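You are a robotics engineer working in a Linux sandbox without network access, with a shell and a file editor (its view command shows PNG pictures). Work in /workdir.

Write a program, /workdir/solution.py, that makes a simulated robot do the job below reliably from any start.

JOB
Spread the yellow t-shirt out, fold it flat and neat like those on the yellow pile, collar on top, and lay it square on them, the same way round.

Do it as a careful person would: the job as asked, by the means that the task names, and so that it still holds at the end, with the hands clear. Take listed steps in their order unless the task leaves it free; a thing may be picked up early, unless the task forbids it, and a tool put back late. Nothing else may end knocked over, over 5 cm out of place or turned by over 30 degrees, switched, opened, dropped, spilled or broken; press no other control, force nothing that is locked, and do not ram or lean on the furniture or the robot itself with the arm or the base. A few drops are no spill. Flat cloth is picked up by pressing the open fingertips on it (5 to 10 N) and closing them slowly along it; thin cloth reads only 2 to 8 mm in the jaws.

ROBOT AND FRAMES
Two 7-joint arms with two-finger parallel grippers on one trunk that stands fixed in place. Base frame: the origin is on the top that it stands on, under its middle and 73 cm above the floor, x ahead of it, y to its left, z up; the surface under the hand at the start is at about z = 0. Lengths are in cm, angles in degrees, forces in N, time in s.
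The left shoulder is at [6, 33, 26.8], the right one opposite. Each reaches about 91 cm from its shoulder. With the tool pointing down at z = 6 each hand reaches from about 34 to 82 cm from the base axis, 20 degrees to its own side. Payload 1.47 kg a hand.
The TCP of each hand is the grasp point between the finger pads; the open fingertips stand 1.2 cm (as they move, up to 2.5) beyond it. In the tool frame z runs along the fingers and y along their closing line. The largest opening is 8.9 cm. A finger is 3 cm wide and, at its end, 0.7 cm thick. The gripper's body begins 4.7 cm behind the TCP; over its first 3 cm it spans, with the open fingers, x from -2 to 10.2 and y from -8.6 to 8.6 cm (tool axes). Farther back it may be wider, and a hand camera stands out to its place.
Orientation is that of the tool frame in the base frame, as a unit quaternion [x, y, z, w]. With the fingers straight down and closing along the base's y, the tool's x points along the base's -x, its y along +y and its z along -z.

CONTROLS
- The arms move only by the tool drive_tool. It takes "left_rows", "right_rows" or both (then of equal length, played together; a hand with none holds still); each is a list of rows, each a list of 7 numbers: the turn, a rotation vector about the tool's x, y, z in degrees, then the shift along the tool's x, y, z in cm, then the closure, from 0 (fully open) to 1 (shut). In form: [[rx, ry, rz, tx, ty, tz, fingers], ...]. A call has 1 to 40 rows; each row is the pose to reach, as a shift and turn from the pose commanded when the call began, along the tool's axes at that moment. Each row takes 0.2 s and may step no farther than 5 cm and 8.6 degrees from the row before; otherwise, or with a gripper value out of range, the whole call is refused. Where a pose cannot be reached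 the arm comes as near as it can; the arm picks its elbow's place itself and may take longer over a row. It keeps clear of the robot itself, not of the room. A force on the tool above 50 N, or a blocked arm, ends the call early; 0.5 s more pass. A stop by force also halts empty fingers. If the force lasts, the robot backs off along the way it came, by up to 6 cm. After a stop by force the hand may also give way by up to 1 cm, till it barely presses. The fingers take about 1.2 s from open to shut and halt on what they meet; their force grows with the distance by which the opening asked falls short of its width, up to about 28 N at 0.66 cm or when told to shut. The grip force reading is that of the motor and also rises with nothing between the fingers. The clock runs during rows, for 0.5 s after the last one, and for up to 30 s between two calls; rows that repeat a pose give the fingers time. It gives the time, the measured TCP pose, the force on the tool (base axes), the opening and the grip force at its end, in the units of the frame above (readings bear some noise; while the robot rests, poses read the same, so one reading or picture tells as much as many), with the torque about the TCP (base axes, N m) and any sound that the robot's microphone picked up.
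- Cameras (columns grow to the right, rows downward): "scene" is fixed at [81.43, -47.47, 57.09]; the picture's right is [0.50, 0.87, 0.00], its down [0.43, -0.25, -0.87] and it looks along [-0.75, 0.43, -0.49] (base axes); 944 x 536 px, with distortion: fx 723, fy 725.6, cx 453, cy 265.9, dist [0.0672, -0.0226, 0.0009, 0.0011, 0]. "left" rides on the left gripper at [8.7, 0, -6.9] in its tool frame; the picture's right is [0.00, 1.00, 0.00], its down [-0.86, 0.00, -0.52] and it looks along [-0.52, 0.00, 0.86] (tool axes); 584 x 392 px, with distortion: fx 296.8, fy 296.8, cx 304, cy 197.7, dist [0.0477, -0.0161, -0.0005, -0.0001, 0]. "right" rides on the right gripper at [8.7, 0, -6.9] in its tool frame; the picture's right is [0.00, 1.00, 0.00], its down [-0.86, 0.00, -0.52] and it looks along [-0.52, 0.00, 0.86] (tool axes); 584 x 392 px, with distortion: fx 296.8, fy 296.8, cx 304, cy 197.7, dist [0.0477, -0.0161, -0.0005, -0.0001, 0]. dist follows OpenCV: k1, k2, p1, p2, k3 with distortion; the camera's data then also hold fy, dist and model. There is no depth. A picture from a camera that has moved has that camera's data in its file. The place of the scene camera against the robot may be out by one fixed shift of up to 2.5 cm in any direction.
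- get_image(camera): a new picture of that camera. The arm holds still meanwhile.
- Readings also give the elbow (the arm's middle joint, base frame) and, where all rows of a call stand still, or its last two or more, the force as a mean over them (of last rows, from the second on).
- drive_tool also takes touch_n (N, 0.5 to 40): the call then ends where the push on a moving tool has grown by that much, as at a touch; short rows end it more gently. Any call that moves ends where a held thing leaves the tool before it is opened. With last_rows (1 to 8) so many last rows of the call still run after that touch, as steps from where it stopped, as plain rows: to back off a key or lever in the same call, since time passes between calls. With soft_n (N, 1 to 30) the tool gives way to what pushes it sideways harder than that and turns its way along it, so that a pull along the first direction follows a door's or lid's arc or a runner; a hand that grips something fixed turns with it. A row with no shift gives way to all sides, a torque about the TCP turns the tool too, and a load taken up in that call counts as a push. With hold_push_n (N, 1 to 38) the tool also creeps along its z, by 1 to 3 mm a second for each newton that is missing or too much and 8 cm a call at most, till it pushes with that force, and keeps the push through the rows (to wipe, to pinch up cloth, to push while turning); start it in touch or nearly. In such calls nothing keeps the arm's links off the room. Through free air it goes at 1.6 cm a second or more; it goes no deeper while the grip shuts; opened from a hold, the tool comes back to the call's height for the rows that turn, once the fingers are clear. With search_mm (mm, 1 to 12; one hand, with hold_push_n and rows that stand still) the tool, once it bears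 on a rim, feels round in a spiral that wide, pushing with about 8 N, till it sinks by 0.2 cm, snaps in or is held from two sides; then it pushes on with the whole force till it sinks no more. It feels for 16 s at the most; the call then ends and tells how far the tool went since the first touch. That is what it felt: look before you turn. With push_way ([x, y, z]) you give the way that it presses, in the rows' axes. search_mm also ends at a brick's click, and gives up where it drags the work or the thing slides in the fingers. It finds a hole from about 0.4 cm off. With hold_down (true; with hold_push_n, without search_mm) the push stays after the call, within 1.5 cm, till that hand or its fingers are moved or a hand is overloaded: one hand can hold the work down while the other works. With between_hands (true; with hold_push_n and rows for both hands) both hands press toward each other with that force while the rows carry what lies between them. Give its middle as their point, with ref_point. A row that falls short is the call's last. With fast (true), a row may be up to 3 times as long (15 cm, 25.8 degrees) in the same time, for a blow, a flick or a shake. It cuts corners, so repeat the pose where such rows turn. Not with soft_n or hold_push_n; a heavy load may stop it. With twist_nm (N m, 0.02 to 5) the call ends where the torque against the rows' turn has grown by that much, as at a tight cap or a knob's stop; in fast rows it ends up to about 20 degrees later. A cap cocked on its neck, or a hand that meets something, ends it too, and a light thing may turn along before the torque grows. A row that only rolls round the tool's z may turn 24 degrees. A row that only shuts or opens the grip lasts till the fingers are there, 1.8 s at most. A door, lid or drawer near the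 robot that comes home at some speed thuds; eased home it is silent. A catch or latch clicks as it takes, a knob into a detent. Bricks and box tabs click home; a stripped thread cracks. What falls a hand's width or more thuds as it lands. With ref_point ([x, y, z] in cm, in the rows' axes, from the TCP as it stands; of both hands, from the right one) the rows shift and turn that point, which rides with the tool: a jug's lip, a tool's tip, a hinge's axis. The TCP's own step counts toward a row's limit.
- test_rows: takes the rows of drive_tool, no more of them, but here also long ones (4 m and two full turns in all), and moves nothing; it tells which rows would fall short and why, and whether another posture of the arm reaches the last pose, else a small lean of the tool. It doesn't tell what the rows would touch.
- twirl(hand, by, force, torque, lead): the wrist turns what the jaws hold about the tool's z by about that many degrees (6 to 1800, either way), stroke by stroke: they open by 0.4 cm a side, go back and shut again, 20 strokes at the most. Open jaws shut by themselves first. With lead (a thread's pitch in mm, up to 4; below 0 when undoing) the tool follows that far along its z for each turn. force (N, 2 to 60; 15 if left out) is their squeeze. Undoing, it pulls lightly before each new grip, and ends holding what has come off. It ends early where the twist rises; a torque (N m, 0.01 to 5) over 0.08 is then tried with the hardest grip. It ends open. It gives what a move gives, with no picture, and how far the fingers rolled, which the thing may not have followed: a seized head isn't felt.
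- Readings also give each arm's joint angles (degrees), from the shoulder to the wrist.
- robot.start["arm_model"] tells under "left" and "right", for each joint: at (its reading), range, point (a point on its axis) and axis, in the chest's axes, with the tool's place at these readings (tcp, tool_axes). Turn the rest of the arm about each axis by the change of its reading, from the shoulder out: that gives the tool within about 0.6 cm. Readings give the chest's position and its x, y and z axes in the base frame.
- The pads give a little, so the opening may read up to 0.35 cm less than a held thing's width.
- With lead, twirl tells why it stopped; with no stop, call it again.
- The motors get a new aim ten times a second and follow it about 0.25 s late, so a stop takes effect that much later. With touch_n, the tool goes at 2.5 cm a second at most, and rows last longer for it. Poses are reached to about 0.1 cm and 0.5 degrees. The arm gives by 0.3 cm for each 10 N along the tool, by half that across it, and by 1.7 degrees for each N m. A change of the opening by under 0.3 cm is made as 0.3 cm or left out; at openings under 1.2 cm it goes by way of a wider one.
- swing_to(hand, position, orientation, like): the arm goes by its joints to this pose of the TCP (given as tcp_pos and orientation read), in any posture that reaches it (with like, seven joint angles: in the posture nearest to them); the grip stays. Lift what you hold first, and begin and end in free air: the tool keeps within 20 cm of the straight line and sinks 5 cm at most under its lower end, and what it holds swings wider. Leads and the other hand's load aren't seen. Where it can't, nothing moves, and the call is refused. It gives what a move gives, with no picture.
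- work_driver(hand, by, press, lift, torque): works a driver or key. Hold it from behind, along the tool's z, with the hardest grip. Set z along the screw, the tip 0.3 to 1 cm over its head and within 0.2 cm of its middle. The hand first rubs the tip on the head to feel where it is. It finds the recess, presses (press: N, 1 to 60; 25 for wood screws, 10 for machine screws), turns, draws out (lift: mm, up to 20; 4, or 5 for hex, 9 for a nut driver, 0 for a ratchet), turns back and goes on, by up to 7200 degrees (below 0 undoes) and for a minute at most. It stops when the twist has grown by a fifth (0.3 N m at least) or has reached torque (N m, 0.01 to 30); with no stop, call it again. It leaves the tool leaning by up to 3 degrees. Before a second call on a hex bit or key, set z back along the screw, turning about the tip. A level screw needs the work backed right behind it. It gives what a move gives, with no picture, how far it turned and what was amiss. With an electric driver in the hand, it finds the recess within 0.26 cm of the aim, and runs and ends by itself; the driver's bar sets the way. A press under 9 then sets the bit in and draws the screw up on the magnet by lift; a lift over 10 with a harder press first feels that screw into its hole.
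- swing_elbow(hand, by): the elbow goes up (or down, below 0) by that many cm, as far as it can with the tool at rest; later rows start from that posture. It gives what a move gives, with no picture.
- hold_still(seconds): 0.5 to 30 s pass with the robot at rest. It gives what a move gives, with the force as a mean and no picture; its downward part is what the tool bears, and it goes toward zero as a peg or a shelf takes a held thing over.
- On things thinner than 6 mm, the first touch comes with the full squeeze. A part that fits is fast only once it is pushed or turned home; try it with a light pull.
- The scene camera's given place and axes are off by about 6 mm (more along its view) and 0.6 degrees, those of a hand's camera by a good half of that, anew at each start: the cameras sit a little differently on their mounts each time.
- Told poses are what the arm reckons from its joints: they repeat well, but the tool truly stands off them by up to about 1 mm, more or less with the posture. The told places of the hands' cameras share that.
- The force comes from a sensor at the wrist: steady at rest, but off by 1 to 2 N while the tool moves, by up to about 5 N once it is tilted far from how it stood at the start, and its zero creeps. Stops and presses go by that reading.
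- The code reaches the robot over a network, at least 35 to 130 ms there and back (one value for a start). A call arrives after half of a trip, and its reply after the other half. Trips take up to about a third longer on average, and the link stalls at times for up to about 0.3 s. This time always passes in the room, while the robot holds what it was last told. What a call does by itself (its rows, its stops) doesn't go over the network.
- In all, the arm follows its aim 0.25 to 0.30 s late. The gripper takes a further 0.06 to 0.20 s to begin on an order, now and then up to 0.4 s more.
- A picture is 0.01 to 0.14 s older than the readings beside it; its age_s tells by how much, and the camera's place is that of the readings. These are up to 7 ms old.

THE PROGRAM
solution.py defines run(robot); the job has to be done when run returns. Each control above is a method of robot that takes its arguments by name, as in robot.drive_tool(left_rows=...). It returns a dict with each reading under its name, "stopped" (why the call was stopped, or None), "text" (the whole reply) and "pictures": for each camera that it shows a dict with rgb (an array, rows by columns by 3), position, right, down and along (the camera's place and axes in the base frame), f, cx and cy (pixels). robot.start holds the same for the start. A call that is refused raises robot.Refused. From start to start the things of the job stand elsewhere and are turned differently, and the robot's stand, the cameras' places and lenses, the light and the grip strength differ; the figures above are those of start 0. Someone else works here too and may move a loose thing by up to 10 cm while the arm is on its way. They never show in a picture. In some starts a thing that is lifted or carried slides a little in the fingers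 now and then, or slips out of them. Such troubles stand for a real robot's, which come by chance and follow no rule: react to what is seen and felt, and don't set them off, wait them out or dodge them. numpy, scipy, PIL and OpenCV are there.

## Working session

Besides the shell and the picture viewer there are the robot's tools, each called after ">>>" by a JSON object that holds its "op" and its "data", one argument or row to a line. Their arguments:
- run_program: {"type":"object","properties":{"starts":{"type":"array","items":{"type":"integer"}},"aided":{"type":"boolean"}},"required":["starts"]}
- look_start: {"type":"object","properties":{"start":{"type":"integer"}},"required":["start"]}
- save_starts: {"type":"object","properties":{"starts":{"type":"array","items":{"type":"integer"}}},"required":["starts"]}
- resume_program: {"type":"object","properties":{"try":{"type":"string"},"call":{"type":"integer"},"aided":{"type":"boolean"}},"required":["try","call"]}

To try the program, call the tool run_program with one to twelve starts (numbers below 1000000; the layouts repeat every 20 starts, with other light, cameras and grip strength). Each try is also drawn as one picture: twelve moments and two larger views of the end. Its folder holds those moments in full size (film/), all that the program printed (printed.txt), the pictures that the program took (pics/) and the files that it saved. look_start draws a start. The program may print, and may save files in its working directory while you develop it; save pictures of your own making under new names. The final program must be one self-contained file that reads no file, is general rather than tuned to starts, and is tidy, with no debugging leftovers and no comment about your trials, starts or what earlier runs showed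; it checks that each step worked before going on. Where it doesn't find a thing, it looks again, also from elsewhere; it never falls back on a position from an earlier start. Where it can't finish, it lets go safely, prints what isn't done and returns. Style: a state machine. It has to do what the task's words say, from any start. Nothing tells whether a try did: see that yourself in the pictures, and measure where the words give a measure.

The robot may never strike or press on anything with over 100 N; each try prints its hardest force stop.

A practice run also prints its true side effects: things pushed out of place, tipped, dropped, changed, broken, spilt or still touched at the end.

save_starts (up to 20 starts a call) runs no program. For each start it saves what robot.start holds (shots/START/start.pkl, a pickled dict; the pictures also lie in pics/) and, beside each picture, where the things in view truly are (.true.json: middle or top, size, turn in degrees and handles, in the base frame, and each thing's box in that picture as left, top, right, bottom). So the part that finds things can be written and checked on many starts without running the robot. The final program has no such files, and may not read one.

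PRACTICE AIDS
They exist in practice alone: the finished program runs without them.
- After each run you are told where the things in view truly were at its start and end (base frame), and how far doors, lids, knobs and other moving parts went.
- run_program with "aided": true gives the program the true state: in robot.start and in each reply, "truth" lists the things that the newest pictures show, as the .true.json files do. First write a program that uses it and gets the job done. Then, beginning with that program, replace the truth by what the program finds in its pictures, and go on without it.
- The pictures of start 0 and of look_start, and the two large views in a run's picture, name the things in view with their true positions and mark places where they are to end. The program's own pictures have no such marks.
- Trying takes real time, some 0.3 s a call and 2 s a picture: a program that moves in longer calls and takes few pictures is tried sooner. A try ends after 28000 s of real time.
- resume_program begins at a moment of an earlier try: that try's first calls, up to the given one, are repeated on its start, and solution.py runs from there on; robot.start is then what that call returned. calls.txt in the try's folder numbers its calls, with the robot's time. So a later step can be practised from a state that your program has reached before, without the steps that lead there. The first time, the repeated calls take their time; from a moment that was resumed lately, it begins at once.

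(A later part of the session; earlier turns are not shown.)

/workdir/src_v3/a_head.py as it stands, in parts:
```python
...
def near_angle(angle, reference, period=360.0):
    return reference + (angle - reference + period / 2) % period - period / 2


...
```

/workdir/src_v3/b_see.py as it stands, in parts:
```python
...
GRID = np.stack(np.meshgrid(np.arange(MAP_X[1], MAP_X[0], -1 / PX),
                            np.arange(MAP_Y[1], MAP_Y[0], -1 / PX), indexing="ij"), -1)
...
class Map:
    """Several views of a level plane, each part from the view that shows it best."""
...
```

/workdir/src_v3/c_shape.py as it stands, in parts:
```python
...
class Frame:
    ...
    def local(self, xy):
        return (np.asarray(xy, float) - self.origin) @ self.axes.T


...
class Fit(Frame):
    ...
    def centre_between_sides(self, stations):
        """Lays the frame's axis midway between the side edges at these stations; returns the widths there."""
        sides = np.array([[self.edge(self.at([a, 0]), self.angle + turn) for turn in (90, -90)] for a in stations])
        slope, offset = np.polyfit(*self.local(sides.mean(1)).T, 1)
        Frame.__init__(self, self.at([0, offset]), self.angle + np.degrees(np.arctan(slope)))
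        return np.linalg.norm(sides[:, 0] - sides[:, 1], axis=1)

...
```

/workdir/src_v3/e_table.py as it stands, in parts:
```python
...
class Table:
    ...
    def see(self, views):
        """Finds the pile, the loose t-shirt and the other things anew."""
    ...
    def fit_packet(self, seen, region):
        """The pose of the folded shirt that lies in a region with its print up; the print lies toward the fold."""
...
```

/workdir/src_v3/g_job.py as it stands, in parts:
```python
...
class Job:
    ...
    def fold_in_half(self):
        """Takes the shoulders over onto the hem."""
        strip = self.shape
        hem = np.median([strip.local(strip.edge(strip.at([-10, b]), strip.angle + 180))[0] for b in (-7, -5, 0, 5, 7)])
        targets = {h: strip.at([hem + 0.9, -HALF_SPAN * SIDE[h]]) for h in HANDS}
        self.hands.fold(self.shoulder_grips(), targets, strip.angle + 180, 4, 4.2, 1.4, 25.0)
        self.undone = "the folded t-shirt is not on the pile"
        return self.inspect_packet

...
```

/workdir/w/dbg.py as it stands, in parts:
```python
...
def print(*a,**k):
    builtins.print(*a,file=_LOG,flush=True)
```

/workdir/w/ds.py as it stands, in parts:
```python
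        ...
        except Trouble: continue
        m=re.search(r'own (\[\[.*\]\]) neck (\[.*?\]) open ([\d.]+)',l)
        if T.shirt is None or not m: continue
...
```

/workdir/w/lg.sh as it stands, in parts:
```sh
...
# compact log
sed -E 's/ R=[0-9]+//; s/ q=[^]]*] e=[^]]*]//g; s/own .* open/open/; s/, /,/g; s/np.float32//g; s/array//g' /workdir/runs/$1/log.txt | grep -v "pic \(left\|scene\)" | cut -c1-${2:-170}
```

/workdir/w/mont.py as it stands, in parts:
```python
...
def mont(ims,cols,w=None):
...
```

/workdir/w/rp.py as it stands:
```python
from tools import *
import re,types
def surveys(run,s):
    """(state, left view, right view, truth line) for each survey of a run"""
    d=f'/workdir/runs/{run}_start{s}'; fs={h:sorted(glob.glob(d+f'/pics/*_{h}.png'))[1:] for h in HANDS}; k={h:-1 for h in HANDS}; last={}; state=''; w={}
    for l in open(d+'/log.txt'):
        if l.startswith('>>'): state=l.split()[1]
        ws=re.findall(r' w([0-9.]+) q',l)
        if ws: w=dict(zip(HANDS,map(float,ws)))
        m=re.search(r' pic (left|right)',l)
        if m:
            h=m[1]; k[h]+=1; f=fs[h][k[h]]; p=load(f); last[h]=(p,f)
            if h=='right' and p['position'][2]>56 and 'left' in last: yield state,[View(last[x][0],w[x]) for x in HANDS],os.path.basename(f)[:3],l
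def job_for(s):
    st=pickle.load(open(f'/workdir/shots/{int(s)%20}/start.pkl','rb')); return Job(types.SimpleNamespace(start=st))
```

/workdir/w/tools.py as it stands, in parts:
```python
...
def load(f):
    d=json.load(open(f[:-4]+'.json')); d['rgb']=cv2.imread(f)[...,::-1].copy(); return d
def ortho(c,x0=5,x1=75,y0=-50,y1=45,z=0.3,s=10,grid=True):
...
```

View /workdir/w/m.png

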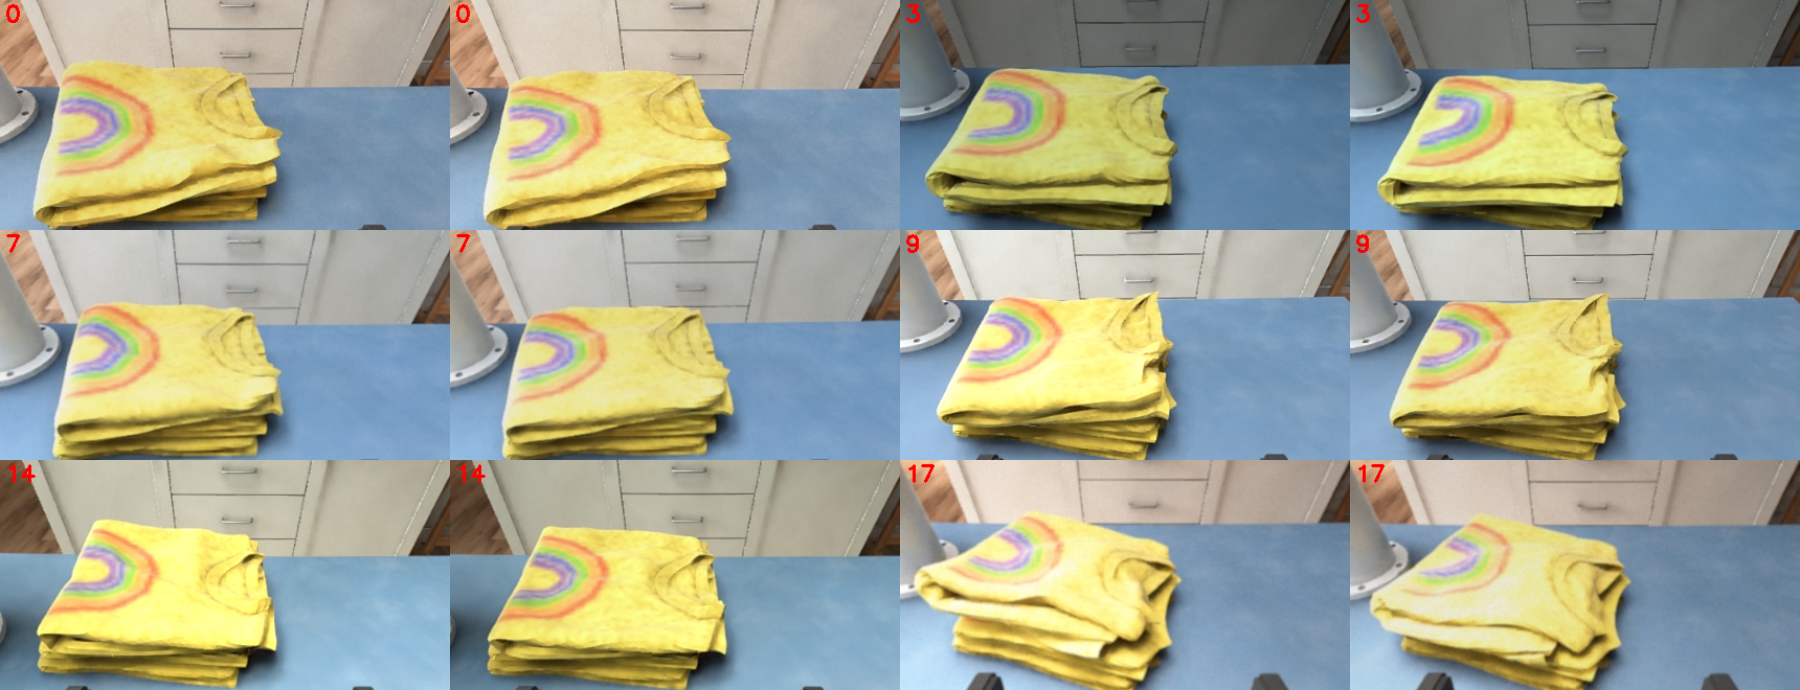

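```bash
cd /workdir; for s in 0 9; do echo "-- $s"; awk '/>> pat/{f=1} f' runs/023_start$s/log.txt | grep -v pic | sed -E 's/ q=\[[^]]*\]//g; s/ e=\[[^]]*\]//g; s/ R=[0-9]+//; s/\|r.*w[0-9.]+//; s/stops so.*//' | cut -c1-130 | sed -n 8,30p; done;  for s in 17 7; do echo "-- $s"; awk '/>> stack/{f=1} />> inspect_pile/{f=0} f' runs/023_start$s/log.txt | grep -v pic | sed -E 's/ q=\[[^]]*\]//g; s/ e=\[[^]]*\]//g; s/ R=[0-9]+//; s/stops so.*//' | cut -c1-150; done; grep -h 'own' runs/023_start17/log.txt | tail -14 | cut -c1-200 | sed -n '1,4p'
```

```text
-- 0
  #197 drive6 t=483.1 |l [36.13, 51.75, 37.21] F[-0.2, -0.3, 0.0] w8.87 
  #198 swing0 t=485.4 |l [36.13, 51.74, 37.21] F[-0.1, -0.3, -0.1] w8.87 
  #200 drive10 t=488.3 |l [21.19, 31.1, 13.52] F[0.0, -0.3, -0.1] w2.0 
  #201 drive5 t=492.0 |l [21.3, 31.06, 7.83] F[-0.3, -0.4, 4.4] w2.0 
  #202 drive2 t=493.0 |l [21.24, 31.03, 13.38] F[0.3, -0.1, -0.2] w2.0 
  #204 drive2 t=494.1 |l [21.99, 25.26, 13.47] F[0.1, 0.1, 0.4] w2.0 
  #205 drive5 t=496.9 |l [22.07, 25.2, 7.75] F[-0.3, -0.3, 1.5] w2.0 
  #206 drive2 t=497.9 |l [21.97, 25.13, 13.45] F[0.1, -0.1, -0.5] w2.0 
  #208 drive2 t=499.0 |l [22.96, 19.27, 13.46] F[0.3, -0.2, -0.8] w2.0 
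  #209 drive5 t=501.9 |l [23.03, 19.18, 7.82] F[0.0, -0.1, 1.0] w2.0 
  #210 drive2 t=502.8 |l [22.86, 19.32, 13.41] F[0.5, -0.2, -0.3] w2.0 
  #212 drive2 t=503.9 |l [31.52, 20.63, 13.45] F[0.7, 0.1, -0.3] w2.0 
  #213 drive5 t=506.7 |l [31.34, 20.58, 7.8] F[0.2, 0.4, 1.0] w2.0 
  #214 drive2 t=507.7 |l [31.39, 20.58, 13.49] F[0.1, -0.3, 0.1] w2.0 
  #216 drive2 t=508.7 |l [37.31, 21.6, 13.48] F[0.5, -0.5, -0.1] w2.0 
  #217 drive5 t=511.6 |l [37.29, 21.6, 7.79] F[0.4, -0.6, 1.5] w2.0 
  #218 drive2 t=512.5 |l [37.22, 21.64, 13.41] F[0.3, -0.2, -0.1] w2.0 
  #220 drive3 t=513.8 |l [35.48, 33.42, 13.51] F[-0.3, 0.1, -0.2] w2.0 
  #221 drive5 t=516.7 |l [35.36, 33.42, 7.76] F[0.0, -0.4, 0.4] w2.0 
  #222 drive2 t=517.6 |l [35.43, 33.38, 13.45] F[0.1, -0.1, -0.2] w2.0 
  #224 drive2 t=518.9 |l [29.44, 32.5, 13.47] F[0.5, -0.1, -0.2] w2.0 
  #225 drive5 t=521.7 |l [29.48, 32.45, 7.79] F[0.3, -0.3, 1.3] w2.0 
  #226 drive2 t=522.7 |l [29.33, 32.43, 13.46] F[0.1, -0.1, -0.3] w2.0 
-- 9
  #154 drive6 t=375.9 |l [36.16, 51.88, 37.33] F[-0.1, 0.1, 0.4] w8.88 
  #155 swing0 t=377.5 |l [36.15, 51.9, 37.33] F[-0.2, 0.1, 0.0] w8.88 
  #157 drive9 t=380.9 |l [22.66, 26.86, 13.52] F[-0.1, 0.4, 0.4] w1.96 
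  #158 drive5 t=384.7 |l [22.77, 26.77, 7.76] F[-0.9, 0.4, 3.1] w1.96 
  #159 drive2 t=385.8 |l [22.67, 26.81, 13.46] F[-0.1, -0.2, 0.5] w1.96 
  #161 drive2 t=387.0 |l [22.38, 20.77, 13.54] F[-0.1, -0.1, 0.1] w1.96 
  #162 drive5 t=390.0 |l [22.39, 20.84, 7.7] F[0.1, -0.1, 2.2] w1.96 
  #163 drive2 t=391.0 |l [22.34, 20.9, 13.39] F[-0.1, -0.1, 0.4] w1.96 
  #165 drive2 t=392.2 |l [21.95, 14.82, 13.54] F[0.1, -0.1, 0.6] w1.96 
  #166 drive5 t=395.2 |l [22.01, 14.78, 7.78] F[0.1, 0.1, 2.7] w1.96 
  #167 drive2 t=396.4 |l [21.94, 14.95, 13.42] F[0.0, -0.2, 0.0] w1.96 
  #169 drive2 t=397.6 |l [30.53, 14.35, 13.53] F[0.3, 0.3, 0.1] w1.96 
  #170 drive5 t=400.6 |l [30.48, 14.24, 7.81] F[0.3, -0.4, 4.2] w1.96 
  #171 drive2 t=401.6 |l [30.38, 14.2, 13.42] F[0.1, 0.2, 0.2] w1.96 
  #173 drive2 t=403.1 |l [36.57, 13.95, 13.48] F[0.1, -0.5, 0.5] w1.96 
  #174 drive5 t=406.1 |l [36.33, 13.86, 7.76] F[-0.3, -0.1, 2.2] w1.96 
  #175 drive2 t=407.2 |l [36.39, 14.03, 13.42] F[-0.3, -0.1, 1.0] w1.96 
  #177 drive3 t=409.4 |l [37.29, 25.74, 13.52] F[-0.1, 0.0, 0.3] w1.96 
  #178 drive5 t=412.4 |l [37.26, 25.83, 7.73] F[0.4, -0.1, 2.6] w1.96 
  #179 drive2 t=413.6 |l [37.04, 25.93, 13.48] F[-0.1, 0.3, 0.3] w1.96 
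  #181 drive2 t=414.8 |l [31.41, 26.25, 13.5] F[0.0, 0.1, 0.1] w1.96 
  #182 drive5 t=417.8 |l [31.13, 26.28, 7.8] F[0.2, 0.5, 1.6] w1.96 
  #183 drive2 t=419.0 |l [31.25, 26.32, 13.37] F[0.1, 0.1, 0.3] w1.96 
-- 17
>> stack t=503
  #198 drive6 t=509.5 |l [64.19, -3.64, 15.19] F[1.0, -0.8, 0.8] w4.55 |r [60.86, -18.19, 15.47] F[-0.5, -0.3, 0.6] w4.48
  #199 swing0 t=510.8 |l [64.21, -3.63, 15.15] F[0.8, -0.7, 0.7] w4.55 |r [60.86, -18.21, 15.45] F[-0.5, -0.2, 0.7] w4.48
  #200 swing0 t=512.2 |l [64.2, -3.63, 15.14] F[0.7, -1.0, 0.8] w4.55 |r [60.82, -18.23, 15.5] F[-0.8, -0.2, 0.2] w4.48
  #201 drive2 t=514.0 |l [63.95, -4.32, 6.49] F[1.0, -0.7, 0.8] w4.55 |r [60.43, -18.05, 5.95] F[-0.7, -0.6, 0.3] w4.48
  #202 drive3 t=515.3 |l [63.96, -4.38, 3.11] F[-0.3, -0.8, 4.9] w4.55 |r [60.55, -18.05, 2.8] F[-1.6, -1.3, 5.3] w4.51
  #203 drive4 t=516.7 |l [62.67, -3.91, 3.25] F[2.2, -1.2, 5.7] w1.33 |r [59.43, -17.65, 3.07] F[1.7, -0.3, 8.0] w1.18
  #204 drive1 t=518.4 |l [62.65, -3.84, 3.26] F[0.9, -0.2, 6.5] w0.63 |r [59.22, -17.55, 3.09] F[0.3, -0.2, 7.7] w0.44
  #205 drive13 t=522.4 |l [49.48, -0.57, 26.85] F[1.1, -0.9, 0.4] w0.59 |r [45.67, -13.51, 26.9] F[-0.2, -0.6, -0.1] w0.44
  #206 drive22 t=527.4 |l [23.51, 33.57, 25.94] F[0.7, -1.3, 0.5] w0.55 |r [20.2, 19.77, 26.0] F[-0.7, -0.3, 0.2] w0.41
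  #207 drive17 t=531.5 |l [38.44, 29.99, 8.67] F[0.3, -1.0, 0.9] w0.55 |r [35.28, 16.42, 8.66] F[-1.4, -0.2, 0.2] w0.44
  #208 drive1 t=532.9 |l [38.43, 29.98, 8.97] F[0.7, -1.1, 0.7] w2.96 |r [35.26, 16.42, 8.97] F[-0.5, -0.2, 0.0] w3.03
  #209 drive9 t=535.3 |l [42.34, 29.07, 12.18] F[0.9, -0.5, 0.7] w2.96 |r [39.18, 15.5, 12.14] F[-0.7, 0.1, 0.4] w3.03
  #210 drive2 t=536.5 |l [41.66, 29.3, 17.75] F[0.9, -0.7, 0.7] w2.96 |r [38.41, 15.71, 17.64] F[-0.8, -0.3, 0.1] w3.03
-- 7
>> stack t=412
  #159 drive6 t=417.9 |l [61.08, -0.46, 15.3] F[-0.2, 0.1, -0.4] w4.44 |r [59.12, -14.2, 15.52] F[-0.1, 0.0, -0.5] w4.44
  #160 swing0 t=419.2 |l [61.06, -0.42, 15.31] F[0.0, -0.1, -0.5] w4.44 |r [59.11, -14.2, 15.5] F[-0.1, 0.1, -0.7] w4.44
  #161 swing0 t=421.3 |l [61.06, -0.43, 15.3] F[-0.2, -0.1, -0.5] w4.44 |r [59.09, -14.21, 15.45] F[-0.5, -0.2, -0.4] w4.44
  #162 drive2 t=423.1 |l [60.61, -0.7, 6.11] F[0.1, -0.1, -0.6] w4.44 |r [58.59, -14.04, 6.05] F[-0.2, 0.0, -0.4] w4.44
  #163 drive3 t=424.3 |l [60.69, -0.75, 2.81] F[-0.7, -0.5, 4.0] w4.48 |r [58.83, -14.07, 2.89] F[0.1, -0.6, 4.9] w4.52
  #164 drive4 t=425.8 |l [59.33, -0.66, 3.05] F[-0.2, -1.1, 7.7] w1.4 |r [57.44, -13.89, 3.09] F[0.3, -0.8, 7.7] w1.56
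  #165 drive1 t=427.4 |l [59.29, -0.72, 3.12] F[-1.2, -1.5, 8.8] w0.8 |r [57.49, -13.91, 3.12] F[-0.4, -1.2, 8.8] w0.96
  #166 drive13 t=430.6 |l [44.24, 0.99, 26.78] F[-0.5, -0.7, -1.5] w0.68 |r [42.71, -12.59, 26.83] F[-0.1, 0.6, -0.8] w0.84
  #167 drive21 t=436.2 |l [20.06, 32.59, 25.94] F[0.5, -1.2, -0.7] w0.68 |r [21.68, 18.62, 25.99] F[0.4, 0.4, -1.1] w0.8
  #168 drive18 t=440.4 |l [36.21, 34.48, 8.66] F[-0.1, -1.4, -0.6] w0.68 |r [37.67, 20.43, 8.57] F[-0.3, 0.2, -0.9] w0.8
  #169 drive1 t=441.8 |l [36.23, 34.5, 9.0] F[0.0, -0.3, -0.7] w2.96 |r [37.72, 20.42, 8.93] F[0.1, -0.8, -0.6] w3.0
  #170 drive9 t=444.2 |l [40.17, 34.94, 12.19] F[-0.1, -0.5, -0.5] w2.96 |r [41.76, 20.98, 12.23] F[-0.5, 0.2, -0.1] w3.0
  #171 drive2 t=445.2 |l [39.41, 34.86, 17.66] F[-0.3, -0.2, -0.6] w2.96 |r [40.83, 20.96, 17.5] F[-0.4, 0.1, -0.7] w3.0
  #214 pic right own [[37.4, 28.1, 4.9], [33.5, 17.4, 5.6], [30.9, 30.1, 5.9], [27.8, 21.1, 5.6]] neck [37.3, 22.8, 4.3] open 0.26 top 9.7
  #220 pic right own [[37.4, 28.1, 4.9], [33.5, 17.4, 5.6], [30.9, 30.1, 5.9], [27.8, 21.1, 5.6]] neck [37.3, 22.8, 4.3] open 0.26 top 9.7
  #224 pic scene own [[37.4, 28.1, 4.9], [33.5, 17.4, 5.6], [30.9, 30.1, 5.9], [27.8, 21.1, 5.6]] neck [37.3, 22.8, 4.3] open 0.26 top 9.7
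  #228 pic scene own [[37.4, 28.1, 4.9], [33.5, 17.4, 5.6], [30.9, 30.1, 5.8], [27.8, 21.1, 5.6]] neck [37.3, 22.9, 4.3] open 0.27 top 9.6
```

```bash
cd /workdir; python3 - <<'EOF'
import re,glob,numpy as np
for d in sorted(glob.glob('runs/02[13]_start*')):
    P=[];W=[];st=''
    for l in open(d+'/log.txt'):
        m=re.search(r'pile \[ *([-\d.]+) +([-\d.]+) *\] (-?\d+)',l)
        if m: P.append([float(x) for x in m.groups()])
        if l.startswith('>>'): st=l.split()[1]; first=True
        if st=='stack' and 'drive1 ' in l:
            w=[float(x) for x in re.findall(r' w([\d.]+) q',l)]
            if max(w)<2: W.append(w)
    P=np.array(P)
    print(d[5:],P[0],'range',np.ptp(P,axis=0).round(1),'stack w',W)
EOF
ls runs/023_start0/film | head -3; cat runs/023_start0/printed.txt | tail -5; head -c 600 runs/023_start0/calls.txt
```

```text
021_start0 [30.5 26.7  9. ] range [0.3 0.1 1. ] stack w [[0.32, 0.64]]
021_start1 [27.7 23.1  8. ] range [0.1 0.2 1. ] stack w []
021_start10 [29.2 23.7 16. ] range [0.2 0.  2. ] stack w []
021_start13 [33.1 19.9 12. ] range [0.2 0.1 1. ] stack w []
021_start14 [30.1 37.7  3. ] range [0.9 1.  6. ] stack w []
021_start15 [30.6 33.8 -3. ] range [ 8.4 43.6 80. ] stack w []
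021_start2 [28.1 24.4 21. ] range [0.1 0.1 1. ] stack w [[0.82, 0.61]]
021_start3 [28.4 19.9 -4. ] range [0.1 0.1 1. ] stack w []
021_start4 [22.7 15.9 -9. ] range [0.1 0.  1. ] stack w []
021_start5 [28.7 25.  -3. ] range [0.1 0.1 2. ] stack w [[0.61, 0.72]]
021_start6 [ 29.6  23.6 -11. ] range [0.1 0.2 1. ] stack w [[0.53, 0.53]]
021_start8 [ 29.9  16.9 -14. ] range [0.2 0.1 1. ] stack w []
023_start0 [30.5 26.6 10. ] range [0.2 0.2 2. ] stack w [[0.49, 0.75]]
023_start1 [27.9 23.   9. ] range [0.1 0.1 1. ] stack w []
023_start11 [ 28.   26.6 -12. ] range [0.1 0.  1. ] stack w [[0.37, 0.68], [0.71, 0.65]]
023_start12 [30.3 25.8 14. ] range [0.4 0.3 2. ] stack w []
023_start14 [30.1 37.7  2. ] range [0.1 0.1 1. ] stack w [[0.84, 0.71]]
023_start15 [30.7 33.7 -3. ] range [0.4 0.3 2. ] stack w []
023_start17 [ 29.2  24.9 -13. ] range [0.3 0.2 1. ] stack w [[0.63, 0.44]]
023_start3 [28.5 19.9 -4. ] range [0.2 0.1 2. ] stack w [[0.4, 0.84]]
023_start4 [ 22.8  15.9 -10. ] range [ 1.3  2.2 16. ] stack w [[0.92, 0.72]]
023_start7 [28.4 26.5  7. ] range [0.2 0.2 1. ] stack w [[0.8, 0.96]]
023_start8 [ 29.9  16.9 -14. ] range [0.4 0.4 2. ] stack w []
023_start9 [30.9 20.3 -4. ] range [0.2 0.1 1. ] stack w [[0.71, 0.8]]
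00_0s.png
01_24s.png
02_60s.png
1 3.6 s drive_tool
2 6.0 s swing_to
3 6.1 s get_image
4 6.3 s get_image
5 12.4 s drive_tool
6 15.7 s swing_to
7 17.8 s drive_tool
8 20.1 s swing_to
9 21.2 s drive_tool
10 22.4 s drive_tool
11 24.4 s drive_tool
12 30.7 s drive_tool
13 32.6 s drive_tool
14 34.6 s swing_to
15 34.7 s get_image
16 36.5 s drive_tool
17 37.6 s drive_tool
18 39.2 s drive_tool
19 41.1 s swing_to
20 42.4 s drive_tool
21 43.8 s drive_tool
22 44.9 s drive_tool
23 47.3 s drive_tool
24 54.5 s drive_tool
25 56.0 s drive_tool
26 57.9 s swing_to
27 57.9 s get_image
28 60.2 s drive_tool
29 61.4 s drive_tool
30 62.5 s drive_tool
```

```bash
cd /workdir/w; cat > pk.py <<'EOF'
from rp import *
# pk.py RUN STATE starts : the surveys of a state, cropped round the shirt, with true corners
ims=[]; run,state=sys.argv[1:3]; R=float(os.environ.get('R',16)); K=200/R
for s in sys.argv[3:]:
    for st,v,n,l in surveys(run,s):
        if st!=state: continue
        m=re.search(r'own (\[\[.*\]\]) neck (\[.*?\])',l); z=5.5 if 'pile' in state else 1.2
        if m: T=np.array(eval(m[1])+[eval(m[2])]); c=(T[:2,:2].mean(0)+T[4,:2])/2
        else: T=[]; c=np.array([51,-7.])
        if state in('inspect_packet','inspect_pile') and m: c=c-[9,0]
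        view=v[int(c[1]<8)]; im=ortho(view,c[0]-R,c[0]+R,c[1]-R,c[1]+R,z,K,False)
        for i,p in enumerate(T):
            q=(int((c[1]+R-p[1])*K),int((c[0]+R-p[0])*K)); cv2.circle(im,q,3,(0,0,255),-1); cv2.putText(im,'HhSsN'[i],(q[0]+4,q[1]-4),0,.6,(0,0,160),2)
        cv2.putText(im,s,(5,20),0,.7,(255,255,255),2); ims.append(im)
cv2.imwrite('m.png',mont(ims,int(os.environ.get('C',5)),int(os.environ.get('W',360))))
EOF
python3 pk.py 023 inspect_packet 0 1 3 4 7 8 9 11 14 17
```

```text
(no output)
```

View /workdir/w/m.png

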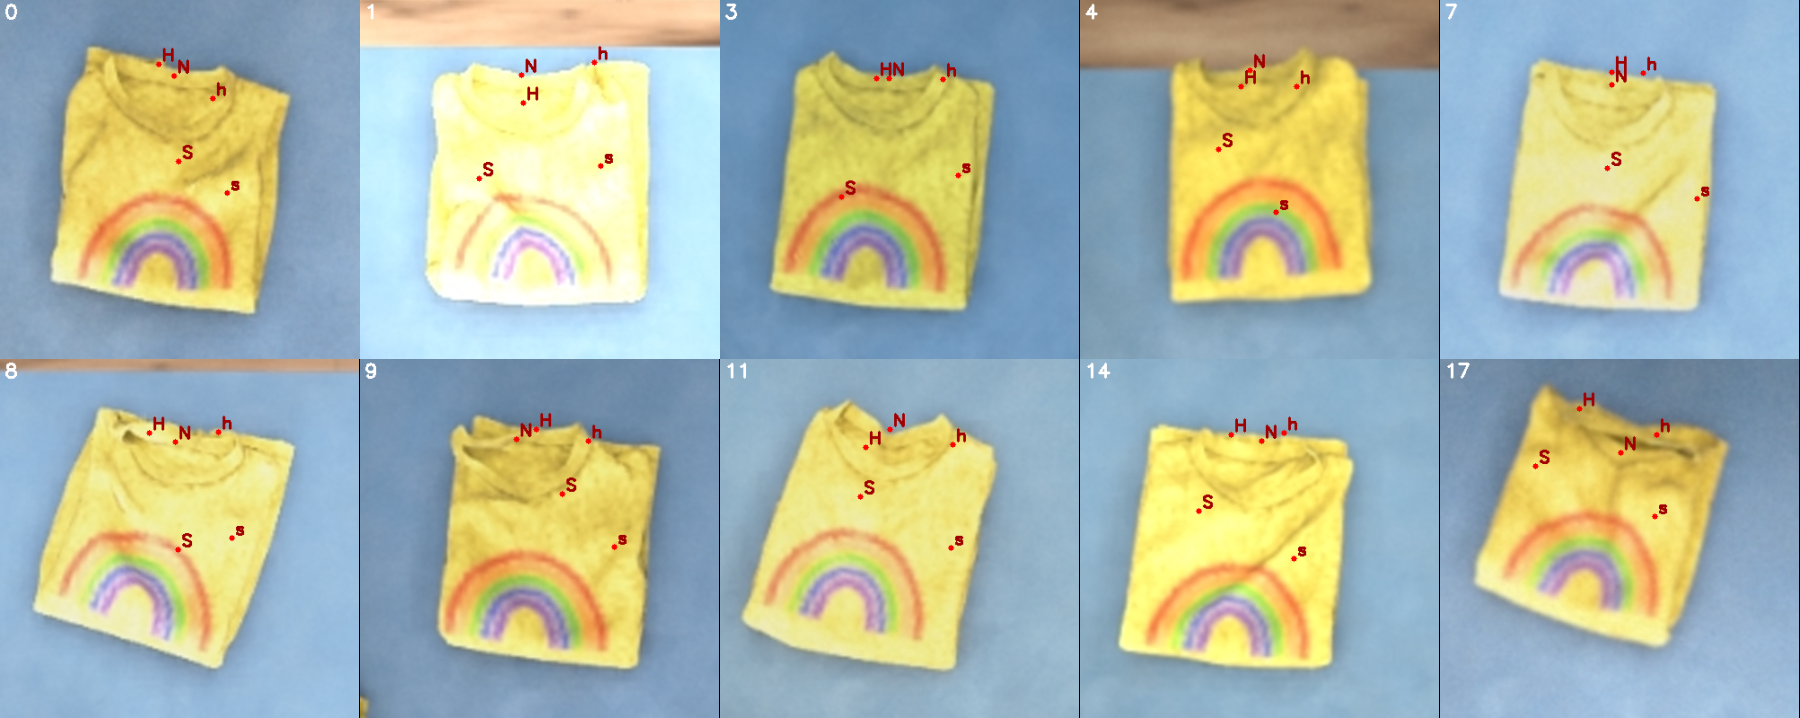

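```bash
cd /workdir/w; cat > v7.py <<'EOF'
from rp import *
run=sys.argv[1]
for s in sys.argv[2:]:
    J=job_for(s); T=J.table; first=True
    for st,v,n,l in surveys(run,s):
        if first or st=='inspect_packet': T.see(v)
        if first:
            first=False; L=T.pile.local(GRID[T.pile.mask]); tr=[x for x in json.load(open(glob.glob(f'/workdir/shots/{int(s)%20}/pics/*scene.true.json')[0])) if x['name']=='folded yellow t-shirt']
            print(s,'pile ext',L.min(0),L.max(0),'true',[(T.pile.local(np.array(x['position'] if 'position' in x else x['center'])[:2]),round(near_angle(x.get('turn',x.get('yaw',0))-T.pile.angle,0,90),1)) for x in tr] if 0 else '')
            if s==sys.argv[2]: print(tr)
        if st=='inspect_packet':
            P=T.fit_packet(Map(v,1.2),T.shirt); P.centre_between_sides([-7,-2,3,6]); L=P.local(GRID[P.mask]); print('   packet ext',L.min(0),L.max(0),'size',np.ptp(L,axis=0)+.25)
EOF
python3 v7.py 023 0 1 3 4 7 8 9 11 14 17
```

```text
Traceback (most recent call last):
  File "/workdir/w/v7.py", line 8, in <module>
    first=False; L=T.pile.local(GRID[T.pile.mask]); tr=[x for x in json.load(open(glob.glob(f'/workdir/shots/{int(s)%20}/pics/*scene.true.json')[0])) if x['name']=='folded yellow t-shirt']
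                                                                                                                                                         ~^^^^^^^^
TypeError: string indices must be integers, not 'str'
```

```bash
cd /workdir/w; sed -i "s/\[0\])) if x\['name'\]/[0]))['things'] if x['name']/" v7.py; python3 v7.py 023 0 1 3 4 7 8 9 11 14 17
```

```text
0 pile ext [-11.2  -9.8] [11.   9.3] true 
[{'name': 'folded yellow t-shirt', 'centre': [30.4, 26.4, 3.1], 'size': [18.9, 22.9, 2.1], 'yaw': -82.0, 'tilt': 0, 'foot_top_z': [2.1, 4.2], 'box': [646, 276, 859, 398]}, {'name': 'folded yellow t-shirt', 'centre': [30.6, 26.1, 1.0], 'size': [18.9, 22.9, 2.1], 'yaw': -84.0, 'tilt': 0, 'foot_top_z': [-0.2, 2.2], 'box': [638, 319, 847, 411]}]
   packet ext [-11.1 -10. ] [11.5 10. ] size [22.9 20.2]
1 pile ext [-10.9  -9.7] [10.8  9.2] true 
   packet ext [-12.5 -10.2] [10.8 10.2] size [23.5 20.6]
3 pile ext [-11.1  -9.4] [11.   9.2] true 
   packet ext [-10.8  -9.3] [11.3  9.1] size [22.4 18.7]
4 pile ext [-11.3 -11.2] [11.   9.1] true 
   packet ext [-10.3  -9.2] [9.7 9.1] size [20.3 18.6]
7 pile ext [-10.9  -9.5] [11.2  9.4] true 
   packet ext [-10.7  -9. ] [10.9  9.1] size [21.8 18.4]
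8 pile ext [-10.9 -11.5] [10.8  9. ] true 
   packet ext [-10.5  -9.6] [11.2  9.7] size [21.9 19.5]
9 pile ext [-11.3  -9.4] [11.   9.2] true 
   packet ext [-10.6  -9.3] [10.9  9.7] size [21.8 19.3]
11 pile ext [-10.9  -9.4] [10.9  9.2] true 
   packet ext [-11.1 -10. ] [12.6  9.8] size [24.  20.1]
14 pile ext [-11.6 -10.7] [11.   9.1] true 
   packet ext [-10.7  -9.7] [10.9  9.7] size [21.9 19.7]
17 pile ext [-11.3  -9.6] [11.1  9.4] true 
   packet ext [-10.4  -9.6] [10.2  9.8] size [20.9 19.6]
```

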